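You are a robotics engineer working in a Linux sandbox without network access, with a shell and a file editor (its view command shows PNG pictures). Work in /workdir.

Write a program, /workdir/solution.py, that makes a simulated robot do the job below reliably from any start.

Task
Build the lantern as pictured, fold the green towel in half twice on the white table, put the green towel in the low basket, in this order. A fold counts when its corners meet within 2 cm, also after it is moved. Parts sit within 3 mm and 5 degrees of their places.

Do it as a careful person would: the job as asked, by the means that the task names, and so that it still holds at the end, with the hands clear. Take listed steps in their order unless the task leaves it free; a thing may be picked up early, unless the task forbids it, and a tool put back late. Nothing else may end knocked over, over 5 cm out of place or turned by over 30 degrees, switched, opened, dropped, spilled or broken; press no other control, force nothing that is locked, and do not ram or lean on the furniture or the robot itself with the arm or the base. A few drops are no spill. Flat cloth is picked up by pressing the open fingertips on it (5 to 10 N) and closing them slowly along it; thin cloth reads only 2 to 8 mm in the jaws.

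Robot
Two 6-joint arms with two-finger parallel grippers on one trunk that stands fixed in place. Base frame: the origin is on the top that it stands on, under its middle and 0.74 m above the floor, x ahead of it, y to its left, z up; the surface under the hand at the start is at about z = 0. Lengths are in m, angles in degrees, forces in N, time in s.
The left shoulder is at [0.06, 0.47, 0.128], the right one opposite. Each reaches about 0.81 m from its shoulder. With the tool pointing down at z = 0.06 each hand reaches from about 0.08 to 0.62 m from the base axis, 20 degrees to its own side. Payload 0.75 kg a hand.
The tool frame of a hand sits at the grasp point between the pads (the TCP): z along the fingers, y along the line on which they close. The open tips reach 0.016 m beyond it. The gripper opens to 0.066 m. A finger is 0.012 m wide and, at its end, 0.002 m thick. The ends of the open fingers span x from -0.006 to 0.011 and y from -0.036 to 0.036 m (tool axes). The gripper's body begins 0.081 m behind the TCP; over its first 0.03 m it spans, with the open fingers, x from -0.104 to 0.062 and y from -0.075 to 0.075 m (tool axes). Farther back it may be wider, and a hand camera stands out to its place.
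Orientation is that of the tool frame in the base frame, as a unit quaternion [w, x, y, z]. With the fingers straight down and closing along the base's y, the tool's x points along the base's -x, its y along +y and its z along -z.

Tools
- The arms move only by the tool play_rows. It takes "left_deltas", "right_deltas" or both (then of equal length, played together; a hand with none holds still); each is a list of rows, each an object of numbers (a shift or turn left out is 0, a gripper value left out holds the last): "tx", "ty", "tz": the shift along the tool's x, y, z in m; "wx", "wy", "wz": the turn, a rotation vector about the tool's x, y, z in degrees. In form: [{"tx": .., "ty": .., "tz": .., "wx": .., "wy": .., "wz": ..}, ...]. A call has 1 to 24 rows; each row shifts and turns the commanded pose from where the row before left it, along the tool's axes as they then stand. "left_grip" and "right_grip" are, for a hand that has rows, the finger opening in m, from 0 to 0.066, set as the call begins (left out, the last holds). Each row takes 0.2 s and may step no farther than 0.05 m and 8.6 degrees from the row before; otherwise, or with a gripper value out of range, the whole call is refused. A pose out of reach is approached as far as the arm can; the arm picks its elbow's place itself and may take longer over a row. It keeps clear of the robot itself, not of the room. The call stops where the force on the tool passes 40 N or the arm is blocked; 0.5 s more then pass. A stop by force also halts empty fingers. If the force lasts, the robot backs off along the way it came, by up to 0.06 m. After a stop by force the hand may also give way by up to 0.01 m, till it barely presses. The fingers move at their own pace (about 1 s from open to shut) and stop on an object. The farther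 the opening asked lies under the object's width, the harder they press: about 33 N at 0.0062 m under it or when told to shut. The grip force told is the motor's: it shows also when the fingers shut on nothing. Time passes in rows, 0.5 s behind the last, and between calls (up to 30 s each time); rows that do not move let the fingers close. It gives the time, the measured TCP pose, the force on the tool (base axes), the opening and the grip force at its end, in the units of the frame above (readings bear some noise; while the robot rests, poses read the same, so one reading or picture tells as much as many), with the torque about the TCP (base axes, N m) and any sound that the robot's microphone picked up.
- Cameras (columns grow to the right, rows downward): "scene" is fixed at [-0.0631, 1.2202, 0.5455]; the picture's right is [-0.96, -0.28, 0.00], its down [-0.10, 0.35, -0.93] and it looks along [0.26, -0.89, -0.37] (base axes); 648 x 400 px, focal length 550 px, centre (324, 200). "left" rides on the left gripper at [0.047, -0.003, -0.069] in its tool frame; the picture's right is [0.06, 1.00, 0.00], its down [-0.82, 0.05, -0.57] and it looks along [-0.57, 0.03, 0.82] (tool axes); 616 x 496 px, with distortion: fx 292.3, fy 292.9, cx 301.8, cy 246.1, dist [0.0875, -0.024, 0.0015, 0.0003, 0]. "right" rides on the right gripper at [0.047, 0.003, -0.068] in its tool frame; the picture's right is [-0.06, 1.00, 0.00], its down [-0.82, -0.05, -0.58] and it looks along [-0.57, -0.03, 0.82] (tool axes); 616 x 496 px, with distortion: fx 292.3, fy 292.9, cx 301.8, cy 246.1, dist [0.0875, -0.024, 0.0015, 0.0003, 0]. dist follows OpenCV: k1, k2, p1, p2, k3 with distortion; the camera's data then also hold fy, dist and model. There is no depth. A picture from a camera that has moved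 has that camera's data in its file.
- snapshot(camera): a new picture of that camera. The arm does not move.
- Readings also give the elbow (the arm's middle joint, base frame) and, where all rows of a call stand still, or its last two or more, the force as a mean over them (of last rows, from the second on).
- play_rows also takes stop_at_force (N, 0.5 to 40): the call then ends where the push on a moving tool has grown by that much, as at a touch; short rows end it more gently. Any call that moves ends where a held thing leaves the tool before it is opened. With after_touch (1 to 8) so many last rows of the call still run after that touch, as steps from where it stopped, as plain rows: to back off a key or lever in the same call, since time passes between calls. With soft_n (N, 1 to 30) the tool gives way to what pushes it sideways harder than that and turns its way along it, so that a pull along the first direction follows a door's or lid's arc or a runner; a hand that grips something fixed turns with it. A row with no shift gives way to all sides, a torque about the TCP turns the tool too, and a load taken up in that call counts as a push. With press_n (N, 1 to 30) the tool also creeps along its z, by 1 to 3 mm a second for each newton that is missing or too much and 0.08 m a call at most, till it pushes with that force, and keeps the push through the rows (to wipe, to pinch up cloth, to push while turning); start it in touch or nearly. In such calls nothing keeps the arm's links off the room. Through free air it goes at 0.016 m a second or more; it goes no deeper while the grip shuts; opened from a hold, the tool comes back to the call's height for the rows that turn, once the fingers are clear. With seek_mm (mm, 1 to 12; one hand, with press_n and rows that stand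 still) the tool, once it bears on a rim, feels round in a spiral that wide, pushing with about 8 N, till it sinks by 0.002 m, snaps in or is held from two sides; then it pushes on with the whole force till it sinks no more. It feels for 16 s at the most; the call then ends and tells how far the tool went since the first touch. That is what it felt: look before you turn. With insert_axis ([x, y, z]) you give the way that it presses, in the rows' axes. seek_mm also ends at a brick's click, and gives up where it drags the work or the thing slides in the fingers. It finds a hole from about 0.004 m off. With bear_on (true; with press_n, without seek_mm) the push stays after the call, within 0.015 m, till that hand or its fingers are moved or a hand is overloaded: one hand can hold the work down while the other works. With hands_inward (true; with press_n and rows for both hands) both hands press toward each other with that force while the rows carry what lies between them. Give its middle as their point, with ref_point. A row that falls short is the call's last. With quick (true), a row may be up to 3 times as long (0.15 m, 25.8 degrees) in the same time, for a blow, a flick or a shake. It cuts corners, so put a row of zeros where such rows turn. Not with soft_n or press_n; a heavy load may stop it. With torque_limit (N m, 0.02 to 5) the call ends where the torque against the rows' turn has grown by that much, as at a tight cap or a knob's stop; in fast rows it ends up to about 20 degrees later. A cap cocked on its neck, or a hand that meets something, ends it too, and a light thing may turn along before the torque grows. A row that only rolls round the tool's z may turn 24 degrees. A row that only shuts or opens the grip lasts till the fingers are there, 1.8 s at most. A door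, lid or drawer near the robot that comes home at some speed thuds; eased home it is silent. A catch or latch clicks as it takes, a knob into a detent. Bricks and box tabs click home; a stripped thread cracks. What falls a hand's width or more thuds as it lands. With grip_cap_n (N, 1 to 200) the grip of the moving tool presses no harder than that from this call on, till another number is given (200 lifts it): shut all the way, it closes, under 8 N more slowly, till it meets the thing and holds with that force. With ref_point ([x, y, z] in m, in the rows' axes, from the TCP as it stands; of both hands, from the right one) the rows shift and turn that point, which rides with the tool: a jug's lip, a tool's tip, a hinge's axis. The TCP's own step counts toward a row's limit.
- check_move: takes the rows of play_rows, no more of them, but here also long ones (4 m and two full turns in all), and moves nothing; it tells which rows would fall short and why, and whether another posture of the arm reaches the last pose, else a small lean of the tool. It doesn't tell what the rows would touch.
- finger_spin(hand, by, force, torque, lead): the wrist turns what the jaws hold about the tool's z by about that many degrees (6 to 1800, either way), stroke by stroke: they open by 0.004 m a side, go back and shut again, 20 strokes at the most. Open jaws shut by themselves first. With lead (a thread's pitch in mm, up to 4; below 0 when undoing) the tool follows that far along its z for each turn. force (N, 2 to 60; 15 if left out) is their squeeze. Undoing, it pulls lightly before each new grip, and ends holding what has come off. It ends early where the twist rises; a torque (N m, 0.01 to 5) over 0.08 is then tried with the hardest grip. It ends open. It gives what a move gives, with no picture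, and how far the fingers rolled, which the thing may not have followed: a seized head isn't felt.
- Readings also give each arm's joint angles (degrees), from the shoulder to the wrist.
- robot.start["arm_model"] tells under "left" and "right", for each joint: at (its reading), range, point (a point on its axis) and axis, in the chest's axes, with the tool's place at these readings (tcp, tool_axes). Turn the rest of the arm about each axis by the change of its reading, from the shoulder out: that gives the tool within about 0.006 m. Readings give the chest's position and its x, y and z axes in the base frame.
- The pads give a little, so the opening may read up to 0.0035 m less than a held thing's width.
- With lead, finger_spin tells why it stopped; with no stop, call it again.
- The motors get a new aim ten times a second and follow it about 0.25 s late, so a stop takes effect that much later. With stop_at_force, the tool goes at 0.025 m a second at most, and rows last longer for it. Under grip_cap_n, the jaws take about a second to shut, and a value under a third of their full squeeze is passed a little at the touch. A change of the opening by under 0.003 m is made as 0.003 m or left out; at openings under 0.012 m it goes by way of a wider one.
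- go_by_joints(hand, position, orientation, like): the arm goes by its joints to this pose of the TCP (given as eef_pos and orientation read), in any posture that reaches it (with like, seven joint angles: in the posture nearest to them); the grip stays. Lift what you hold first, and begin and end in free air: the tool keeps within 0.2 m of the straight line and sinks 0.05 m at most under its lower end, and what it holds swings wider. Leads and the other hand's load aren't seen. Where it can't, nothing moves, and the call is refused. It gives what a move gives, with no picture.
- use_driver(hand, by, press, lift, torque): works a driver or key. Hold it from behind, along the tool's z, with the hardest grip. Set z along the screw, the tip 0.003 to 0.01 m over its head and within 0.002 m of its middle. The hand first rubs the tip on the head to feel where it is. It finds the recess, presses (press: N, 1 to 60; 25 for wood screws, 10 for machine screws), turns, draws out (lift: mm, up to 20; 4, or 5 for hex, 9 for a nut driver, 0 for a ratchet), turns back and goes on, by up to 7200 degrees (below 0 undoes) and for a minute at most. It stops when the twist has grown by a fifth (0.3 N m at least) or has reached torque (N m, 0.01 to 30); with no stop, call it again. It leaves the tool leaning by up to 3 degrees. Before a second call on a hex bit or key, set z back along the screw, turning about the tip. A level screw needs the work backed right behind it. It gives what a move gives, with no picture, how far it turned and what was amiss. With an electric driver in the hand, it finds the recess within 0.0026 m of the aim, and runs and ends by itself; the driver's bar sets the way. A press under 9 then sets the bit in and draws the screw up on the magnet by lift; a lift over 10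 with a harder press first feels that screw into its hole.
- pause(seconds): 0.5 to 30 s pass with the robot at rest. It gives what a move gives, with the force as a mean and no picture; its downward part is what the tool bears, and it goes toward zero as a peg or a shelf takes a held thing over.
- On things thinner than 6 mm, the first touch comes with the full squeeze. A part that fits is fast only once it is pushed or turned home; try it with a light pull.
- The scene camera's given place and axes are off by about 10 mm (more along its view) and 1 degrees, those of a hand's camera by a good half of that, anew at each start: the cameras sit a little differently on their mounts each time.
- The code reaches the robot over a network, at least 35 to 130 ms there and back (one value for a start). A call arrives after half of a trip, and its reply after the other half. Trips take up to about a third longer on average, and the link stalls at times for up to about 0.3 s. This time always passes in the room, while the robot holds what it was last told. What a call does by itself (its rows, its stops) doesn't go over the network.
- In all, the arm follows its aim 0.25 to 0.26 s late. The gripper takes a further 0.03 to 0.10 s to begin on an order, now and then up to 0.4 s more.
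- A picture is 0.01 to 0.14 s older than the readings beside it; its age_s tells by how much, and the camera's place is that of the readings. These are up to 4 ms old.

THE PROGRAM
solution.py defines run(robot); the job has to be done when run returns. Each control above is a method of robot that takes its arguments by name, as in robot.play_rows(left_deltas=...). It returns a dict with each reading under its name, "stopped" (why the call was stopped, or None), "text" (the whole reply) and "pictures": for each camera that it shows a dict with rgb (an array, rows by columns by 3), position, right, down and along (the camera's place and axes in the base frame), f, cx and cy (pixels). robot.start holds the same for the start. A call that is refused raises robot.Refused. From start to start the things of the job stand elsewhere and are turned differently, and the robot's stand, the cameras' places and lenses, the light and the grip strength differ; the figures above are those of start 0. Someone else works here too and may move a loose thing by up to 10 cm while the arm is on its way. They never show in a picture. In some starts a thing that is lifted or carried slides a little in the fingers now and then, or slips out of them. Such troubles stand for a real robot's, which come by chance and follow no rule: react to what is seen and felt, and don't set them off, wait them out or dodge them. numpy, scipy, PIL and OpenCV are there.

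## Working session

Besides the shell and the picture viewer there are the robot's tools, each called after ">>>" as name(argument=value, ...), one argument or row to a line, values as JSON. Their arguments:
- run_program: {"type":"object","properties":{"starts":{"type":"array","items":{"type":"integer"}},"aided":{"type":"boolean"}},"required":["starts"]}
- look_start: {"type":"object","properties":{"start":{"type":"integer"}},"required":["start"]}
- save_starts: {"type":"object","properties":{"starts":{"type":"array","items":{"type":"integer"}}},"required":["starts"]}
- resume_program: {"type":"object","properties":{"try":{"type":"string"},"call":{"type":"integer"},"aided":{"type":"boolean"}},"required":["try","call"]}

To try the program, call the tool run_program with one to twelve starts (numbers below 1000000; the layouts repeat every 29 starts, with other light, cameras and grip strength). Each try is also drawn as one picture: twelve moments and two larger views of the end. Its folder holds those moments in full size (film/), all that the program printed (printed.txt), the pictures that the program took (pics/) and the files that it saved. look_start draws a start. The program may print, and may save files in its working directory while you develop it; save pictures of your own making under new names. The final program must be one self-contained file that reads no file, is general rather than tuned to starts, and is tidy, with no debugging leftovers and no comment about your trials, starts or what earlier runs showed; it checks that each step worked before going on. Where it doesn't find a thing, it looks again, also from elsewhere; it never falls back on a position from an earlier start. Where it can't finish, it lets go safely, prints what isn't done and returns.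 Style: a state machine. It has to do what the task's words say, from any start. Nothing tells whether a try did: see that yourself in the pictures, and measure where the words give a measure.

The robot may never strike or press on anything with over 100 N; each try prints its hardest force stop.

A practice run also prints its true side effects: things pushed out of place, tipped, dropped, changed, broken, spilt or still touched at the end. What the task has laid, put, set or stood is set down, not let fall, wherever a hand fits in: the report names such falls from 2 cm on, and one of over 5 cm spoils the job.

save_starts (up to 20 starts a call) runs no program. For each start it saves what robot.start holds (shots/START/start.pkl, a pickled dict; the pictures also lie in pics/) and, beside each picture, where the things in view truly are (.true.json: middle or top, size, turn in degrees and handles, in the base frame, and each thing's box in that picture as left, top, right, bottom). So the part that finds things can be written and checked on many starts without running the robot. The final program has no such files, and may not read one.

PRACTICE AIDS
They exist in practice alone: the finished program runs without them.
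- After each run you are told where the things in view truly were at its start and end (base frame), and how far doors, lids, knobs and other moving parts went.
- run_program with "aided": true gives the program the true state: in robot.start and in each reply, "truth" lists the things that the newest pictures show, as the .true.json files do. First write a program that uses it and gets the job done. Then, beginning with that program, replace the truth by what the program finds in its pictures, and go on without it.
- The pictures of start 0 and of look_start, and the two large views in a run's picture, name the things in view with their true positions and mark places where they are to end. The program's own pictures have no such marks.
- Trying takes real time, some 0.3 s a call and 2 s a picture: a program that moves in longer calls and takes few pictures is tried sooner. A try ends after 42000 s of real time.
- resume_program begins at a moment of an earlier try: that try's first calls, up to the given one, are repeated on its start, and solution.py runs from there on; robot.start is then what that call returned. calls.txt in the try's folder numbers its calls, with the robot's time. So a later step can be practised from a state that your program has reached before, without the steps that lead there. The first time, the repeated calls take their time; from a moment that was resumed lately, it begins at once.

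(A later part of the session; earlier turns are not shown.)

```bash
cd /workdir; cat src/10_geometry.py src/20_camera.py src/30_arm.py
```

```text
"""Builds the candle lantern, folds the green towel twice and lays it in the low basket.

Both arms read their own place a few degrees wrong, so each one first calibrates itself
from what its hand camera sees. A state machine (class Job) then does the steps in order
and checks each of them by eye or by touch before it goes on.
"""
import cv2
import numpy as np
from scipy.optimize import least_squares
from scipy.spatial.transform import Rotation

MM = 0.001
UP = np.array([0.0, 0.0, 1.0])


class Trouble(Exception):
    """A step has not worked; the state machine decides what follows."""


class Slip(Trouble):
    """What the fingers held has left them."""


# ---------------------------------------------------------------- geometry

def unit(v):
    return v / np.maximum(np.linalg.norm(v, axis=-1, keepdims=True), 1e-12)


def length(v):
    return float(np.linalg.norm(v))


def at_height(xy, z):
    return np.array([xy[0], xy[1], z])


def heading(v):
    return float(np.degrees(np.arctan2(v[1], v[0])))


def direction(degrees):
    return np.array([np.cos(np.radians(degrees)), np.sin(np.radians(degrees)), 0.0])


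def wrapped(degrees):
    return (degrees + 180) % 360 - 180


def about_y(degrees):
    c, s = np.cos(np.radians(degrees)), np.sin(np.radians(degrees))
    return np.array([[c, 0, s], [0, 1, 0], [-s, 0, c]])


def about_z(degrees):
    c, s = np.cos(np.radians(degrees)), np.sin(np.radians(degrees))
    return np.array([[c, -s, 0], [s, c, 0], [0, 0, 1]])


def turned(vector):
    """Rotation matrix of a rotation vector in degrees."""
    return cv2.Rodrigues(np.radians(np.asarray(vector, float)))[0]


def turn_of(R):
    """Rotation vector in degrees of a rotation matrix."""
    return np.degrees(Rotation.from_matrix(R).as_rotvec())


def hand_axes(yaw, lean=0.0):
    """Fingers down, the camera looking toward `yaw`, the tips leaning that way by `lean`."""
    return about_z(yaw) @ about_y(180 - lean)


class Pose:
    def __init__(self, p=(0, 0, 0), R=None):
        self.p = np.array(p, float)
        self.R = np.eye(3) if R is None else R

    @staticmethod
    def of(vector):
        """From a shift in mm and a rotation vector in degrees."""
        return Pose(np.asarray(vector[:3]) * MM, turned(vector[3:]))

    def __mul__(self, other):
        return Pose(self.p + self.R @ other.p, self.R @ other.R)

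    def inverse(self):
        return Pose(-self.p @ self.R, self.R.T)

    def outward(self, points):
        return points @ self.R.T + self.p

    def inward(self, points):
        return (points - self.p) @ self.R

    def shifted(self, shift):
        return Pose(self.p + shift, self.R)

    def toward(self, other, share):
        return Pose(self.p + (other.p - self.p) * share, self.R @ turned(turn_of(self.R.T @ other.R) * share))

    def tilt(self):
        return float(np.degrees(np.arccos(np.clip(self.R[2, 2], -1, 1))))


# ---------------------------------------------------------------- pictures

def sample(image, pixels):
    pixels = np.asarray(pixels, np.float32)
    if pixels.ndim == 2:
        return sample(image, pixels[:, None])[:, 0]
    return cv2.remap(image, pixels[..., 0], pixels[..., 1], cv2.INTER_LINEAR, borderMode=cv2.BORDER_REPLICATE)


def blurred(image, sigma):
    return cv2.GaussianBlur(image, (0, 0), sigma)


def disc(radius):
    return cv2.getStructuringElement(cv2.MORPH_ELLIPSE, (2 * radius + 1, 2 * radius + 1))


def find_steps(image, pixels, normals, mix, reach):
    """The clearest rise of a mix of colours along each normal: its place, and its slope against the darker side."""
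    steps = np.arange(-reach - 2.5, reach + 2.51, 0.5)
    profile = (sample(image, pixels[:, None] + normals[:, None] * steps[:, None]) * mix[..., None, :]).sum(2)
    rise = profile[:, 5:-3] - profile[:, 3:-5]
    before, peak, after = rise[:, :-2], rise[:, 1:-1], rise[:, 2:]
    darker = np.minimum(np.abs(profile[:, :-10]), np.abs(profile[:, 10:]))
    contrast = peak / (darker + 0.02) * ((peak >= before) & (peak >= after))
    offset = steps[5:-5] + 0.25 * (before - after) / np.minimum(before - 2 * peak + after, -1e-9)
    best = np.arange(len(pixels)), contrast.argmax(1)
    return pixels + normals * np.clip(offset[best], -reach, reach)[:, None], contrast[best]


# Outline of a finger as its camera sees it (mm, tool frame, y from the pad outward):
# the far edge, the end and the near edge.
FINGER_EDGES = np.array([[[-20.56, 4.87, -33.32], [-1.90, -0.36, 16.0]],
                         [[-1.48, -0.14, 16.0], [6.24, -0.10, 16.0]],
                         [[7.20, 4.14, 13.89], [16.44, 20.54, -28.34]]])


def finger_points(points, side, opening):
    return (np.asarray(points) * MM + [0, opening / 2, 0]) * [1, side, 1]


class View:
    """A picture of a hand camera, with the readings that tell where it was taken from."""

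    def __init__(self, picture, arm):
        self.arm, self.joints, self.opening = arm, arm.joints, arm.opening
        self.focal = np.array([picture["f"], picture["fy"]])
        self.centre = np.array([picture["cx"], picture["cy"]]) - 0.5
        self.lens = np.array(picture["dist"], float)
        self.light = blurred((picture["rgb"].astype(np.float32) / 255) ** 2.2, 0.7)
        self.height, self.width = self.light.shape[:2]
        self.white = np.median(self.light[self.light[..., 1] >= np.percentile(self.light[..., 1], 85)], axis=0)
        self.light /= self.white
        coolness = np.clip(blurred((self.light[..., 2] + 0.03) / (self.light[..., 0] + 0.03), 0.7), 0.6, 1.05) ** 3
        self.channels = np.dstack([self.light, coolness])
        self.place()

    def place(self):
        """Takes the camera's pose and the fingers' outline from the arm's present calibration."""
        self.tool = self.arm.true_pose(self.joints)
        self.camera = self.tool * self.arm.mount
        far, end, near = FINGER_EDGES
        outline = np.array([far[0] + (far[0] - far[1]) * 0.6, far[1], near[0] + [-1, -4.5, 3], near[1],
                            near[1] + [4, 15, -6], near[1] + [4, 70, -6], [-20, 70, -50]])
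        outline = np.vstack([np.linspace(a, b, 8) for a, b in zip(outline, np.roll(outline, -1, 0))])
        fingers = np.zeros((self.height, self.width), np.uint8)
        for side in (1, -1):
            points = self.arm.mount.inward(finger_points(outline, side, self.opening))
            cv2.fillPoly(fingers, [np.int32(self.pixels(points))], 1)
        self.clear = 1 - cv2.dilate(fingers, disc(5)).astype(np.float32)
        self.clear[:3] = self.clear[-3:] = self.clear[:, :3] = self.clear[:, -3:] = 0

    def pixels(self, points):
        """Pixels of points in the camera's frame."""
        depth = np.maximum(points[..., 2], 1e-3)
        x, y = np.clip(points[..., 0] / depth, -4, 4), np.clip(points[..., 1] / depth, -4, 4)
        k1, k2, p1, p2, k3 = self.lens
        r2 = np.minimum(x * x + y * y, 2.2)
        gain = 1 + r2 * (k1 + r2 * (k2 + r2 * k3))
        bent = [x * gain + 2 * p1 * x * y + p2 * (r2 + 2 * x * x), y * gain + p1 * (r2 + 2 * y * y) + 2 * p2 * x * y]
        return np.stack(bent, -1) * self.focal + self.centre

    def project(self, points):
        return self.pixels(self.camera.inward(points))

    def shows(self, pixels):
        return sample(self.clear, pixels) > 0.99

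    def from_above(self, chart, z=0.0):
        """The picture laid on the level z as a chart, and where that is valid."""
        pixels = self.project(chart.points(z))
        return sample(self.light, pixels), self.shows(pixels)


class Chart:
    """A grid on the table; rows run along x, columns along y."""

    def __init__(self, low, high, step):
        self.low, self.step = np.array(low[:2], float), step
        self.shape = tuple(np.ceil((np.array(high[:2]) - self.low) / step).astype(int))

    def points(self, z=0.0):
        xy = self.place(np.moveaxis(np.indices(self.shape), 0, -1))
        return np.dstack([xy, np.full(self.shape, z)])

    def place(self, cells):
        return self.low + np.asarray(cells) * self.step

    def cell(self, points):
        return (np.asarray(points)[..., :2] - self.low) / self.step

    def lookup(self, image, points):
        return sample(image.astype(np.float32), self.cell(points)[..., ::-1])


def find_mount(views, nominal):
    """Where the camera sits on the hand, from the outline of the open fingers."""
    view = views[0]
    image = np.mean([v.light for v in views], axis=0)

    def outline(start):
        shares = [np.linspace(start, 0.94, 24), np.linspace(0.25, 0.75, 6), np.linspace(0.06, 1 - start, 24)]
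        points = np.vstack([a + (b - a) * s[:, None] for (a, b), s in zip(FINGER_EDGES, shares)])
        ahead = points + np.vstack([np.tile(unit(b - a), (len(s), 1)) for (a, b), s in zip(FINGER_EDGES, shares)])
        both = [np.vstack([finger_points(p, side, view.opening) for side in (1, -1)]) for p in (points, ahead)]
        return both[0], both[1], np.repeat([1, -1], len(points))[:, None]

    def mount(error):
        return Pose(nominal.p + error[:3] * MM, turned(error[3:]) @ nominal.R)

    def drawn(error, points, ahead, sides):
        pixels = view.pixels(mount(error).inward(points))
        along = unit(view.pixels(mount(error).inward(ahead)) - pixels)
        return pixels, along[:, ::-1] * [1, -1] * sides

    shifts = np.mgrid[-22:23:2, -16:17:2, -22:23:2].reshape(3, -1).T
    tips = outline(0.45)
    normals = drawn(np.zeros(6), *tips)[1]
    pixels = view.pixels(nominal.inward(tips[0][None] - shifts[:, None] * MM))
    bright = blurred(np.clip(image[..., 1] / 0.25, 0, 1), 2.5)
    score = (sample(bright, pixels + 5 * normals) - sample(bright, pixels - 5 * normals)).mean(1)
    error = np.r_[shifts[score.argmax()], 0.0, 0.0, 0.0]
    for start, reach in ((0.45, 9), (0.25, 6), (0.06, 4), (0.06, 2)):
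        edges = outline(start)
        pixels, normals = drawn(error, *edges)
        found, contrast = find_steps(image, pixels, normals, np.full(3, 1 / 3), reach)
        good = (contrast > 0.4) & (found > 3).all(1) & (found < [view.width - 4, view.height - 4]).all(1)

        def misfit(e):
            gaps = ((drawn(e, *edges)[0] - found) * normals).sum(1)
            return np.r_[gaps[good] / 0.6, e[:3] / 8, e[3:] / 0.7]

        fit = least_squares(misfit, error, loss="cauchy")
        error = fit.x
    if (np.abs(fit.fun[:-6]) < 1).sum() < 55:
        raise Trouble("the fingers do not stand out in the pictures")
    return mount(error)


# ---------------------------------------------------------------- arms

UPPER_ARM, FOREARM, HAND = np.array([0.05955, 0.0, 0.3]), 0.3, 0.1998
JOINT_LIMITS = np.array([[-172, -100, 22, -100, 12, -170], [172, 67, 174, 100, 122, 170]])
ELBOW_LIMIT = -0.575                                       # there may be a wall on the right
FRICTION = np.array([0.17, 0.17, 0.4, 0.2, 0.22, 0.15])    # how far each joint trails its command, degrees
SHOULDER_FRICTION, SHOULDER_SAG = 1.1, 2.45                # more of it, and sag, for each metre of reach
STILL = dict.fromkeys(("tx", "ty", "tz", "wx", "wy", "wz"), 0.0)
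OPEN = 0.066
TIPS = np.array([0.0025, 0.0, 0.016])                      # between the fingertips, tool frame


def tips_at(point, R):
    return Pose(point - R @ TIPS, R)


class Arm:
    """One arm: its kinematics, its calibration and its moves. Poses are true poses unless named otherwise."""

    def __init__(self, rig, side):
        self.rig, self.side = rig, side
        start = rig.robot.start
        self.shoulder = np.add(start["arm_model"][side]["point"][1], start["chest position"])
        self.errors = np.zeros(12)         # joint offsets; shift and turn of the hand on the wrist (mm, degrees)
        self.tint = np.ones(3)             # the white table as this hand's camera shows it
        self.read(start)
        picture = start["pictures"][side]
        axes = Rotation.from_matrix(np.c_[picture["right"], picture["down"], picture["along"]]).as_matrix()
        self.mount = self.read_pose.inverse() * Pose(picture["position"], axes)
        self.restart()

    def read(self, reply):
        w, x, y, z = reply[self.side + "_orientation"]
        self.read_pose = Pose(reply[self.side + "_eef_pos"], Rotation.from_quat([x, y, z, w]).as_matrix())
        self.joints = self.solve(self.read_pose, stretch=True)
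        self.opening = reply[self.side + "_gripper_width"]
        self.force = np.array(reply[self.side + "_ft_force"])

    def chain(self, joints):
        upper = about_z(joints[0]) @ about_y(joints[1])
        fore = upper @ about_y(joints[2])
        R = fore @ about_z(joints[3]) @ about_y(joints[4]) @ about_z(joints[5])
        return Pose(self.shoulder + upper @ UPPER_ARM + fore[:, 2] * FOREARM + R[:, 2] * HAND, R)

    def solve(self, pose, stretch=False):
        """Joint angles, elbow up, for a pose as the arm reads it; None beyond its reach."""
        wrist = pose.p - pose.R[:, 2] * HAND - self.shoulder
        upper, skew = length(UPPER_ARM), np.arctan2(UPPER_ARM[0], UPPER_ARM[2])
        cosine = (wrist @ wrist - upper ** 2 - FOREARM ** 2) / (2 * upper * FOREARM)
        if abs(cosine) > 1 and not stretch:
            return None
        bend = np.arccos(np.clip(cosine, -1, 1))
        lift = (np.arctan2(length(wrist[:2]), wrist[2]) - skew
                - np.arctan2(FOREARM * np.sin(bend), upper + FOREARM * np.cos(bend)))
        waist, lift, elbow = heading(wrist), np.degrees(lift), np.degrees(bend + skew)
        M = (about_z(waist) @ about_y(lift + elbow)).T @ pose.R
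        return np.array([waist, lift, elbow, heading(M[:, 2]), np.degrees(np.arccos(np.clip(M[2, 2], -1, 1))),
                         heading([-M[2, 0], M[2, 1]])])

    def true_pose(self, joints, errors=None):
        errors = self.errors if errors is None else errors
        return self.chain(joints + errors[:6]) * Pose.of(errors[6:])

    def joints_for(self, pose, margin=0.0):
        """The readings at which the hand truly has this pose; None where it cannot."""
        joints = self.solve(pose * Pose.of(self.errors[6:]).inverse())
        if joints is None:
            return None
        joints = joints - self.errors[:6]
        elbow = self.shoulder + about_z(joints[0]) @ about_y(joints[1]) @ UPPER_ARM
        free = (JOINT_LIMITS[0] + margin < joints).all() and (joints < JOINT_LIMITS[1] - margin).all() and elbow[1] > ELBOW_LIMIT
        return joints if free else None

    def reaches(self, *poses):
        return all(self.joints_for(pose) is not None for pose in poses)

    @property
    def pose(self):
        return self.true_pose(self.joints)

    @property
    def tips(self):
        return self.pose.outward(TIPS)

    @property
    def target(self):
        return self.true_pose(self.aim)

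    def bearing(self, point):
        return heading(np.asarray(point)[:2] - self.shoulder[:2])

    def needs(self, pose):
        joints = self.joints_for(pose)
        if joints is None:
            raise Trouble(f"the {self.side} hand cannot reach {pose.p.round(3)}")
        return joints

    def swing(self, pose, pace=1.0, start=None):
        """Joint angles, row by row, of an arc about the shoulder to this pose."""
        start, goal = self.aim if start is None else start, self.needs(pose)
        first, last = (self.chain(np.r_[0, q[1:]]).p - self.shoulder for q in (start, goal))
        travel = length(last - first) + np.radians(abs(goal[0] - start[0])) * max(first[0], last[0])
        turn = np.abs(goal - start)
        spin = abs(goal[0] - start[0] - goal[5] + start[5]) + turn[3] + abs((goal - start)[[1, 2, 4]].sum())
        count = int(max(travel / 0.04, spin / 7.5, turn.max() / 12) / pace) + 1
        path = []
        for share in np.linspace(0, 1, count + 1)[1:-1]:
            joints = start + (goal - start) * share
            place = self.shoulder + about_z(joints[0]) @ (first + (last - first) * share)
            path.append(self.solve(Pose(place, self.chain(joints).R), stretch=True))
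        return path + [goal]

    def line(self, *poses, step=0.02, start=None):
        """Joint angles, row by row, of straight lines through these poses."""
        start, path = start or self.target, []
        for pose in poses:
            count = int(max(length(pose.p - start.p) / step, length(turn_of(start.R.T @ pose.R)) / 7.5)) + 1
            path += [self.needs(start.toward(pose, (i + 1) / count)) for i in range(count)]
            start = pose
        return path

    def rows_to(self, joints):
        """Rows to these joint angles; the command leads each joint by its friction."""
        reach = length((self.chain(joints).p - self.shoulder)[:2])
        friction = FRICTION + np.eye(6)[1] * SHOULDER_FRICTION * reach
        self.lead = np.clip(self.lead + 8 * (joints - self.aim), -friction, friction)
        self.aim = joints
        start, goal = self.command, self.chain(joints + self.lead - np.eye(6)[1] * SHOULDER_SAG * (reach - 0.24))
        whole = start.inverse() * goal
        count = int(max(length(whole.p) / 0.049, length(turn_of(whole.R)) / 8.5)) + 1
        rows = []
        for i in range(count):
            pose = start.toward(goal, (i + 1) / count)
            step = self.command.inverse() * pose
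            shift, turn = step.p.round(4), turn_of(step.R).round(2)       # as finely as the robot takes them
            rows.append(dict(zip(STILL, map(float, np.r_[shift, turn]))))
            self.command = self.command * Pose(shift, turned(turn))
        return rows

    def restart(self):
        """After a stop the robot's command starts afresh from where the hand is."""
        self.command, self.aim, self.lead, self.trust = self.read_pose, self.joints, np.zeros(6), 1.0

    def follow_press(self):
        """A call with a set push moves the command along the fingers, to somewhat beyond the touch."""
        along = self.read_pose.R[:, 2]
        self.command = self.command.shifted(along * ((self.read_pose.p - self.chain(self.aim).p) @ along + 0.01))
        self.aim, self.trust = self.joints, 1.0

    def learn(self):
        """A hand that has come to rest off its aim in free air tells where the command really is."""
        aim = self.chain(self.aim)
        self.command = aim.toward(self.read_pose, self.trust) * aim.inverse() * self.command
        self.trust = max(0.5, self.trust * 0.7)

    def play(self, path, grip=None, **options):
        return self.rig.play({self: path}, {self: grip}, **options)

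    def go(self, pose, grip=None, pace=1.0):
        return self.play(self.swing(pose, pace), grip)

    def move(self, *poses, step=0.02, **options):
        return self.play(self.line(*poses, step=step), **options)

    def hold_still(self, rows, grip=None, **options):
        return self.play([None] * rows, grip, free=False, **options)

    def above(self, pose, height):
        """The pose with the fingertips raised to this height, drawn in where the reach ends."""
        lifted = pose.shifted(UP * max(0.0, height - pose.outward(TIPS)[2]))
        for inward in np.arange(0, 0.2, 0.01) if lifted.p[2] > pose.p[2] else []:
            drawn_in = lifted.shifted(-direction(self.bearing(pose.p)) * inward)
            if self.reaches(drawn_in) and self.needs(drawn_in)[2] > 32:
                return drawn_in
        return pose

    def rise(self, height):
        """Rows that bring the fingertips up to this height."""
        start = self.target
        top = self.above(start, height)
        return self.line(top, step=0.03) if top.p[2] > start.p[2] + 0.005 else []

    def travel(self, pose, height, grip=None):
        """Goes to a pose with the fingertips at least this high on the way."""
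        above = self.above(pose, height)
        path = self.rise(height)
        path += self.swing(above, start=path[-1] if path else None)
        if above.p[2] > pose.p[2]:
            path += self.line(pose, step=0.025, start=above)
        return self.play(path, grip)

    def ease_down(self, pose, drop):
        """Rows that come straight down onto a pose; each joint ends from the same side every time."""
        top, start = pose.shifted(UP * drop), self.target
        path = self.line(start.shifted(UP * max(0.0, top.p[2] - start.p[2])), top, step=0.008)
        side = np.where(self.needs(pose) - path[-1] < -0.02, -1, 1)
        return path + [path[-1] - side * [0.3, 0, 0, 0.5, 0, 0], path[-1], path[-1]] + self.line(pose, step=0.002, start=top)

    def look(self):
        return View(self.rig.robot.snapshot(camera=self.side)["pictures"][self.side], self)

    def get_to_know_camera(self, views):
        self.mount = find_mount(views, self.mount)
        self.tint = np.median([view.white / view.white[1] for view in views], axis=0)

    def viewpoint(self, place, spot, twist=0.0):
        """The hand at `place` with `spot` in the part of the picture that the fingers leave free."""
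        sight = spot - place - UP * 0.06
        lean = np.degrees(np.arctan2(length(sight[:2]) + 0.04, -sight[2])) - 24
        return Pose(place, turned(unit(sight) * twist) @ hand_axes(heading(sight), lean))


class Rig:
    """Both arms and the calls that move them."""

    def __init__(self, robot):
        self.robot = robot
        self.left, self.right = Arm(self, "left"), Arm(self, "right")

    def play(self, paths, grips, free=True, **options):
        """Plays paths of joint angles together; None is a row that stands still."""
        todo = {arm: list(path) for arm, path in paths.items()}
        while any(todo.values()):
            rows = {arm: [] for arm in todo}
            while any(todo.values()) and max(map(len, rows.values())) < 21:
                for arm, path in todo.items():
                    joints = path.pop(0) if path else None
                    rows[arm] += [STILL] if joints is None else arm.rows_to(joints)
                for some in rows.values():
                    some += [STILL] * (max(map(len, rows.values())) - len(some))
            call = {arm.side + "_deltas": some for arm, some in rows.items()}
            call.update({arm.side + "_grip": float(np.clip(grip, 0, OPEN)) for arm, grip in grips.items() if grip is not None})
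            reply = self.robot.play_rows(**call, **options)
            self.left.read(reply)
            self.right.read(reply)
            cut_short = reply["stopped"] or any("out of reach" in key for key in reply)
            for arm in todo:
                if cut_short:
                    arm.restart()
                elif "press_n" in options:
                    arm.follow_press()
                elif free and not any(todo.values()):
                    arm.learn()
            if reply["stopped"] and "stop_at_force" not in options:
                raise (Slip if "left the tool" in reply["stopped"] else Trouble)(reply["stopped"].split(";")[0])
            if cut_short:
                break
        return reply
```

```bash
cd /workdir; cat src/40_parts.py
```

```text
# ---------------------------------------------------------------- finding the lantern's parts

class Shape:
    """A part as a solid of revolution. Walls and rims are (radius, height) in mm; a negative radius faces inward."""

    def __init__(self, name, colour, outer, rims, inner=((0, 0),), glossy=False):
        self.name, self.colour, self.rims, self.glossy = name, np.array(colour), np.array(rims) * MM, glossy
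        outer, inner = np.array(outer) * MM, np.array(inner) * MM
        self.radius, self.height = outer.max(0)
        self.levels = np.unique(np.r_[np.arange(0, self.height, MM), outer[:, 1], inner[:, 1]])
        self.outer, self.inner = (np.interp(self.levels, wall[:, 1], wall[:, 0]) for wall in (outer, inner))

    def met_at(self, eye, points):
        """How far along the way from the eye to each point the solid is first met; infinite where it is not."""
        rays = points - eye
        share = (self.levels - eye[2]) / rays[:, 2:]
        radius = np.hypot(eye[0] + rays[:, :1] * share, eye[1] + rays[:, 1:2] * share)
        return np.where((self.inner <= radius) & (radius <= self.outer) & (share > 0), share, np.inf).min(1)

    def silhouette(self, eye):
        """Points on the outline as seen from the eye, with the directions along it and away from the solid."""
        spokes = np.array([direction(angle) for angle in range(0, 360, 4)])
        points = [spokes * abs(radius) + UP * height for radius, height in self.rims]
        away = [spokes * np.sign(radius) for radius, _ in self.rims]
        along = [np.cross(UP, spokes)] * len(self.rims)
        if self.height > 2 * self.radius and length(eye[:2]) > self.radius:
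            heights = np.arange(0.003, self.height - 0.002, 0.0025)[:, None]
            for side in (1, -1):
                spoke = direction(heading(eye) + side * np.degrees(np.arccos(self.radius / length(eye[:2]))))
                points.append(spoke * self.radius + UP * heights)
                away.append(spoke + 0 * heights)
                along.append(UP + 0 * heights)
        points, along, away = map(np.vstack, (points, along, away))
        free = np.isinf(self.met_at(eye, points + away * 0.0002))
        keep = free | (self is TEALIGHT)           # its wax also stands out against its own metal side
        return points[keep], along[keep], away[keep], free[keep]


# Colours are red, green, blue and coolness; the last tells wax and bright brass from the white table.
TABLE_COLOUR, BROWN = np.array([0.85, 0.85, 0.85, 1.0]), (0.08, 0.04, 0.02, 0.3)
FOOT = Shape("foot", BROWN, [(44, 0), (44, 5.5), (30, 14), (30, 17), (37, 21), (37, 24), (27.6, 24.1), (27.6, 30)],
             [(44, 0), (44, 5.5), (37, 24), (27.6, 30)], [(0, 24), (23.2, 24.1)])
CUP = Shape("cup", (1.0, 0.55, 0.4, 0.22), [(22.5, 0), (22.5, 14)], [(22.5, 0), (22.5, 14)], [(0, 4), (19.7, 4.1)],
            glossy=True)
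TEALIGHT = Shape("tealight", (1.0, 0.95, 0.85, 0.6), [(18.4, 0), (18.4, 16.6)], [(18.4, 16.6)])
GLASS = Shape("glass", (0.32, 0.12, 0.06, 0.3), [(31, 0), (31, 70)], [(31, 0), (31, 70)], glossy=True)
BAND = Shape("band", BROWN, [(35, 0), (35, 16)], [(35, 0), (35, 16), (-31.7, 0), (-31.7, 16)], [(31.7, 0)])
CROWN = Shape("crown", BROWN, [(27.3, 0), (27.3, 5.9), (32, 6), (32, 16.6), (21.5, 25)],
              [(27.3, 0), (32, 6), (32, 16.6), (21.5, 25)], [(13, 0)])
PARTS = (FOOT, CUP, TEALIGHT, GLASS, BAND, CROWN)


class Outline:
    """The edges that a part should show in a view, and the colour in which each stands out from what is behind it."""

    def __init__(self, view, shape, pose, others, close=False):
        points, along, away, free = shape.silhouette(pose.inward(view.camera.p))
        behind, nearest = np.tile(TABLE_COLOUR, (len(points), 1)), np.full(len(points), np.inf)
        for other, place in others.items():
            met = other.met_at(place.inward(view.camera.p), place.inward(pose.outward(points + away * MM)))
            behind[met < nearest], nearest = other.colour, np.minimum(met, nearest)
        step = (behind - shape.colour) / (np.minimum(behind, shape.colour) + 0.06) * (free | np.isinf(nearest))[:, None]
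        pixels, ahead, beside = (view.project(pose.outward(points + 0.0001 * shift)) for shift in (0, along, away))
        normals = unit(ahead - pixels)[:, ::-1] * [1, -1]
        normals *= np.sign(((beside - pixels) * normals).sum(1, keepdims=True))
        if close and shape is TEALIGHT:            # brightness gives a finer edge, but may rise or fall there
            outside, inside = (sample(view.light, pixels + side * 2.5 * normals)[:, 1] for side in (1, -1))
            clear = np.abs(outside - inside) > 0.12 * inside
            step[clear] = np.outer(np.sign(outside - inside), [0, 0.6, 0, 0])[clear]
        strongest = np.eye(4)[np.abs(step).argmax(1)]
        keep = (nearest > 1) & (np.abs(step).max(1) > 0.3)
        self.whole = len(points)
        self.points, self.pixels, self.normals = points[keep], pixels[keep], normals[keep]
        self.mix, self.strength = (strongest * np.sign(step))[keep], np.abs(step).max(1)[keep]


class Sighting:
    """A part's outline fitted to a picture."""

    def __init__(self, view, shape, pose, match, extent):
        self.view, self.shape, self.pose = view, shape, pose
        self.match = match                 # share of the visible outline that lies on edges
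        self.extent = extent               # share of the whole outline that does
        self.in_camera = view.camera.inverse() * pose


def best_shift(view, shape, guess, others, shifts, pitch):
    """The guess moved by that one of the shifts at which the outline matches the picture best."""
    outline = Outline(view, shape, guess, others)
    every = slice(None, None, len(outline.points) // 45 + 1)
    normals, mix = outline.normals[every], outline.mix[every]
    pixels = view.project(guess.outward(outline.points[every]) + shifts[:, None])
    reach = max(2.5, 0.8 * pitch * view.focal[0] / length(guess.p - view.camera.p))
    outside, inside = ((sample(view.channels, pixels + side * reach * normals) * mix).sum(2) for side in (1, -1))
    step = np.log((np.abs(outside) + 0.04) / (np.abs(inside) + 0.04)) * mix.sum(1) / np.log1p(outline.strength[every])
    shown = view.shows(pixels)
    return guess.shifted(shifts[((np.clip(step, -0.7, 0.7) * shown).sum(1) / (shown.sum(1) + 6)).argmax()])


def search_near(view, shape, guess, others, slack):
    ray = guess.p - view.camera.p
    pixel = length(ray) / view.focal[0]
    across = unit(np.cross(ray, view.camera.R[:, 1]))
    aside = np.linspace(-slack, slack, min(2 * int(slack / pixel / 2.5) + 3, 41))
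    deeper = np.linspace(-1.5 * slack, 1.5 * slack, 2 * int(slack / pixel * shape.radius / length(ray) / 2) + 3)
    grid = np.stack(np.meshgrid(aside, aside, deeper), -1).reshape(-1, 3)
    shifts = grid @ np.array([across, np.cross(across, unit(ray)), unit(ray)])
    return best_shift(view, shape, guess, others, shifts, aside[1] - aside[0])


def sight(view, shape, guess, others=None, slack=0.0, lean=0.3, least=0.6):
    """Fits a part near a guessed pose that may be off by `slack` and tilted by `lean`; None if it is not there."""
    others = others or {}
    middle = view.camera.inward(guess.p)
    if middle[2] < 0.5 * length(middle) or len(Outline(view, shape, guess, others).points) < 14:
        return None
    start = pose = search_near(view, shape, guess, others, slack) if slack else guess
    prior, change = np.array([1 / 6, 1 / 6, 1 / 6, 1 / lean, 1 / lean]), np.zeros(5)

    def placed(change):
        return start * Pose.of(np.r_[change, 0])

    for reach in (6, 4, 2, 2):
        outline = Outline(view, shape, pose, others, close=reach == 2)
        if len(outline.points) < 14:
            return None
        found, contrast = find_steps(view.channels, outline.pixels, outline.normals, outline.mix, reach)
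        found -= outline.normals * outline.mix[:, 3:]          # a colour spreads by about a pixel
        shown = view.shows(outline.pixels) & view.shows(found)
        good = shown & (contrast > (0.008 if shape.glossy else 0.04) * outline.strength)

        def gaps(change):
            return ((view.project(placed(change).outward(outline.points)) - found) * outline.normals).sum(1)

        misfit = gaps(change)
        slopes = np.stack([(gaps(change + 0.01 * axis) - misfit) / 0.01 for axis in np.eye(5)], 1)
        step = np.zeros(5)
        for scale in (reach, reach / 2, reach / 3, reach / 4):
            weights = good / (1 + ((misfit + slopes @ step) / scale) ** 2)
            step = -np.linalg.solve(slopes.T * weights @ slopes + np.diag(prior ** 2),
                                    slopes.T @ (weights * misfit) + prior ** 2 * change)
        change = change + step
        pose = placed(change)
    hits = (good & (np.abs(gaps(change)) < 0.6 + 0.0003 * view.focal[0] / middle[2])).sum()
    if hits < 14 or hits < least * shown.sum():
        return None
    return Sighting(view, shape, pose, hits / shown.sum(), hits / outline.whole)


def is_warm(light):
    return light[..., 0] > 1.6 * light[..., 2] + 0.004


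def colour_fits(sighting):
    """Whether the picture has the part's colour where the fitted part is, and not where it is open."""
    view, shape, pose = sighting.view, sighting.shape, sighting.pose
    points = np.array([direction(angle) * share * shape.radius + UP * shape.height * 0.8
                       for share in np.linspace(0.1, 0.95, 12) for angle in range(0, 360, 20)])
    pixels = view.project(pose.outward(points))
    shown = view.shows(pixels)
    solid = np.isfinite(shape.met_at(pose.inward(view.camera.p), points))[shown]
    light = sample(view.light, pixels)[shown]
    if solid.sum() < 12:
        return False
    red, green, blue = np.median(light[solid], axis=0)
    if shape is TEALIGHT:
        return red > 0.2 and 0.55 * red < blue < red and np.std(light[:, 1]) < 0.3 * green
    if shape is GLASS:                     # much of it may only mirror the room
        return np.mean((light[:, 0] > 0.13) & (light[:, 0] > 2.5 * light[:, 1])) > 0.2
    if np.mean(is_warm(light) == solid) < 0.8:
        return False
    if shape is CUP:
        return green > 0.035 and green > 5 * blue and red < 2.7 * green
    return red < 0.17


def spot_parts(view, shapes, slack):
    """Sightings of these parts, standing anywhere on the table in the view."""
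    chart = Chart(view.camera.p - 0.6, view.camera.p + 0.6, 0.003)
    image, valid = view.from_above(chart, 0.015)
    red, blue = image[..., 0], image[..., 2]
    warm = cv2.morphologyEx(np.uint8(is_warm(image) & valid), cv2.MORPH_CLOSE, disc(2))
    bright = blurred(red, 1.5)
    waxy = (blurred(blue, 1.0) < 0.88 * blurred(red, 1.0)) & (blue > 0.65 * red) & (blue > 0.25)
    pale = np.uint8((waxy | (bright > 1.08 * cv2.morphologyEx(bright, cv2.MORPH_OPEN, disc(11)) + 0.03) & (blue > 0.4)) & valid)
    sightings = []
    for mask, kinds in ((warm, set(shapes) - {TEALIGHT}), (cv2.erode(pale, disc(3)), set(shapes) & {TEALIGHT})):
        for contour in cv2.findContours(mask, cv2.RETR_EXTERNAL, cv2.CHAIN_APPROX_NONE)[0]:
            (column, row), radius = cv2.minEnclosingCircle(contour)
            ray = at_height(chart.place([row, column]), 0.015) - view.camera.p
            found = []
            for shape in kinds:
                if (0.2 if shape is TEALIGHT else 0.6) < radius * chart.step / shape.radius < (3.2 if shape is GLASS else 1.8):
                    middle = view.camera.p + ray * (shape.height / 2 - view.camera.p[2]) / ray[2]
                    found.append(sight(view, shape, Pose(at_height(middle, 0)), slack=0.015 + 0.2 * slack, least=0.72))
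            found = [s for s in found if s and s.extent > 0.45 and abs(s.pose.p[2]) < slack and colour_fits(s)]
            if found:
                sightings.append(max(found, key=lambda s: s.match + 0.2 * s.extent))
    return sightings


def agreed(sightings, within):
    """Of the sightings of each part, those that agree best on where it stands."""
    kept = []
    for shape in PARTS:
        own = [s for s in sightings if s.shape is shape]
        groups = [[s for s in own if length(s.pose.p - middle.pose.p) < within] for middle in own]
        kept += max(groups, key=lambda group: sum(s.match * s.extent for s in group), default=[])
    return kept


def calibrate(arms, sightings, known):
    """Fits the arms' errors so that all sightings of a part meet on the table; gives the parts' places."""
    shapes = [shape for shape in PARTS if shape not in known and any(s.shape is shape for s in sightings)]
    views = list({id(s.view): s.view for s in sightings}.values())
    spread = np.tile([3, 3, 3, 3, 3, 3, 2, 2, 2, 0.3, 0.3, 0.3], len(arms))
    middles = np.array([s.in_camera.outward(UP * s.shape.height / 2) for s in sightings])
    ranges = np.linalg.norm(middles, axis=1)
    radii = np.array([s.shape.radius * s.view.focal[0] for s in sightings]) / ranges
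    weights = np.array([min(1.0, s.extent + 0.1) ** 2 for s in sightings])[:, None]

    def unpack(values):
        errors = dict(zip(arms, values[:len(spread)].reshape(-1, 12)))
        places = values[len(spread):-1].reshape(-1, 2) * MM
        return errors, {**known, **{shape: at_height(xy, 0) for shape, xy in zip(shapes, places)}}

    def misfit(values):
        errors, places = unpack(values)
        cameras = {id(v): v.arm.true_pose(v.joints, errors[v.arm]) * v.arm.mount for v in views}
        expected = np.array([cameras[id(s.view)].inward(places[s.shape] + UP * s.shape.height / 2) for s in sightings])
        aside = (unit(expected) - unit(middles)) / 0.003
        size = (np.log(np.linalg.norm(expected, axis=1) / ranges) * radii - values[-1]) / 0.4
        return np.r_[(np.c_[aside, size] * weights).ravel(), values[:len(spread)] / spread, values[-1] / 0.3]

    start = [np.median([s.pose.p[:2] for s in sightings if s.shape is shape], axis=0) / MM for shape in shapes]
    values = np.concatenate([arm.errors for arm in arms] + start + [[0.0]])
    for loss, scale in (("soft_l1", 3.0), ("cauchy", 2.0)):
        fit = least_squares(misfit, values, loss=loss, f_scale=scale, max_nfev=25)
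        values = fit.x
    errors, places = unpack(values)
    for arm in arms:
        arm.errors = errors[arm]
    return places


def is_green(light):
    return (light[..., 1] > 1.22 * light[..., 0]) & (light[..., 1] > 1.08 * light[..., 2]) & (light[..., 1] > 0.04)


class Ground:
    """A map of the table round the parts: where it is bare, and where other things stand."""

    def __init__(self, views, parts, shoulder):
        self.chart = chart = Chart((-0.1, -0.2), (0.8, 0.85), 0.005)
        points = chart.points()
        seen, bare, green = np.zeros((3, *chart.shape))
        for view in views:
            covered = np.zeros((view.height, view.width), np.uint8)
            for shape, place in parts.items():
                hull = [place + direction(angle) * (shape.radius + 0.012) + UP * height
                        for angle in range(0, 360, 20) for height in (0, shape.height)]
                if view.camera.inward(place)[2] > 0.1:
                    cv2.fillConvexPoly(covered, cv2.convexHull(np.int32(view.project(np.array(hull)))), 1)
            pixels = view.project(points)
            light = sample(view.light, pixels)
            valid = view.shows(pixels) & (sample(covered, pixels) == 0) & (np.linalg.norm(points - view.camera.p, axis=2) < 0.62)
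            seen += valid
            bare += valid & (light.min(2) > 0.3) & (light.min(2) > 0.75 * light.max(2))
            green += valid & is_green(light)
        towel = cv2.morphologyEx(np.uint8(green > 0.5 * seen), cv2.MORPH_OPEN, disc(2))
        self.towel_side = points[towel > 0, 1].max(initial=chart.low[1])
        taken = (bare + green < 0.7 * seen) & (cv2.dilate(towel, disc(3)) == 0)
        base = np.linalg.norm(points[..., :2] - shoulder[:2], axis=2) < 0.14
        taken = cv2.morphologyEx(np.uint8(taken & ~base), cv2.MORPH_OPEN, np.ones((2, 2)))
        self.room = (cv2.distanceTransform(1 - taken, cv2.DIST_L2, 5) - cv2.distanceTransform(taken, cv2.DIST_L2, 5)) * chart.step
        self.bare_room = cv2.distanceTransform(np.uint8((seen > 0) & (taken == 0) & ~base), cv2.DIST_L2, 5) * chart.step
```

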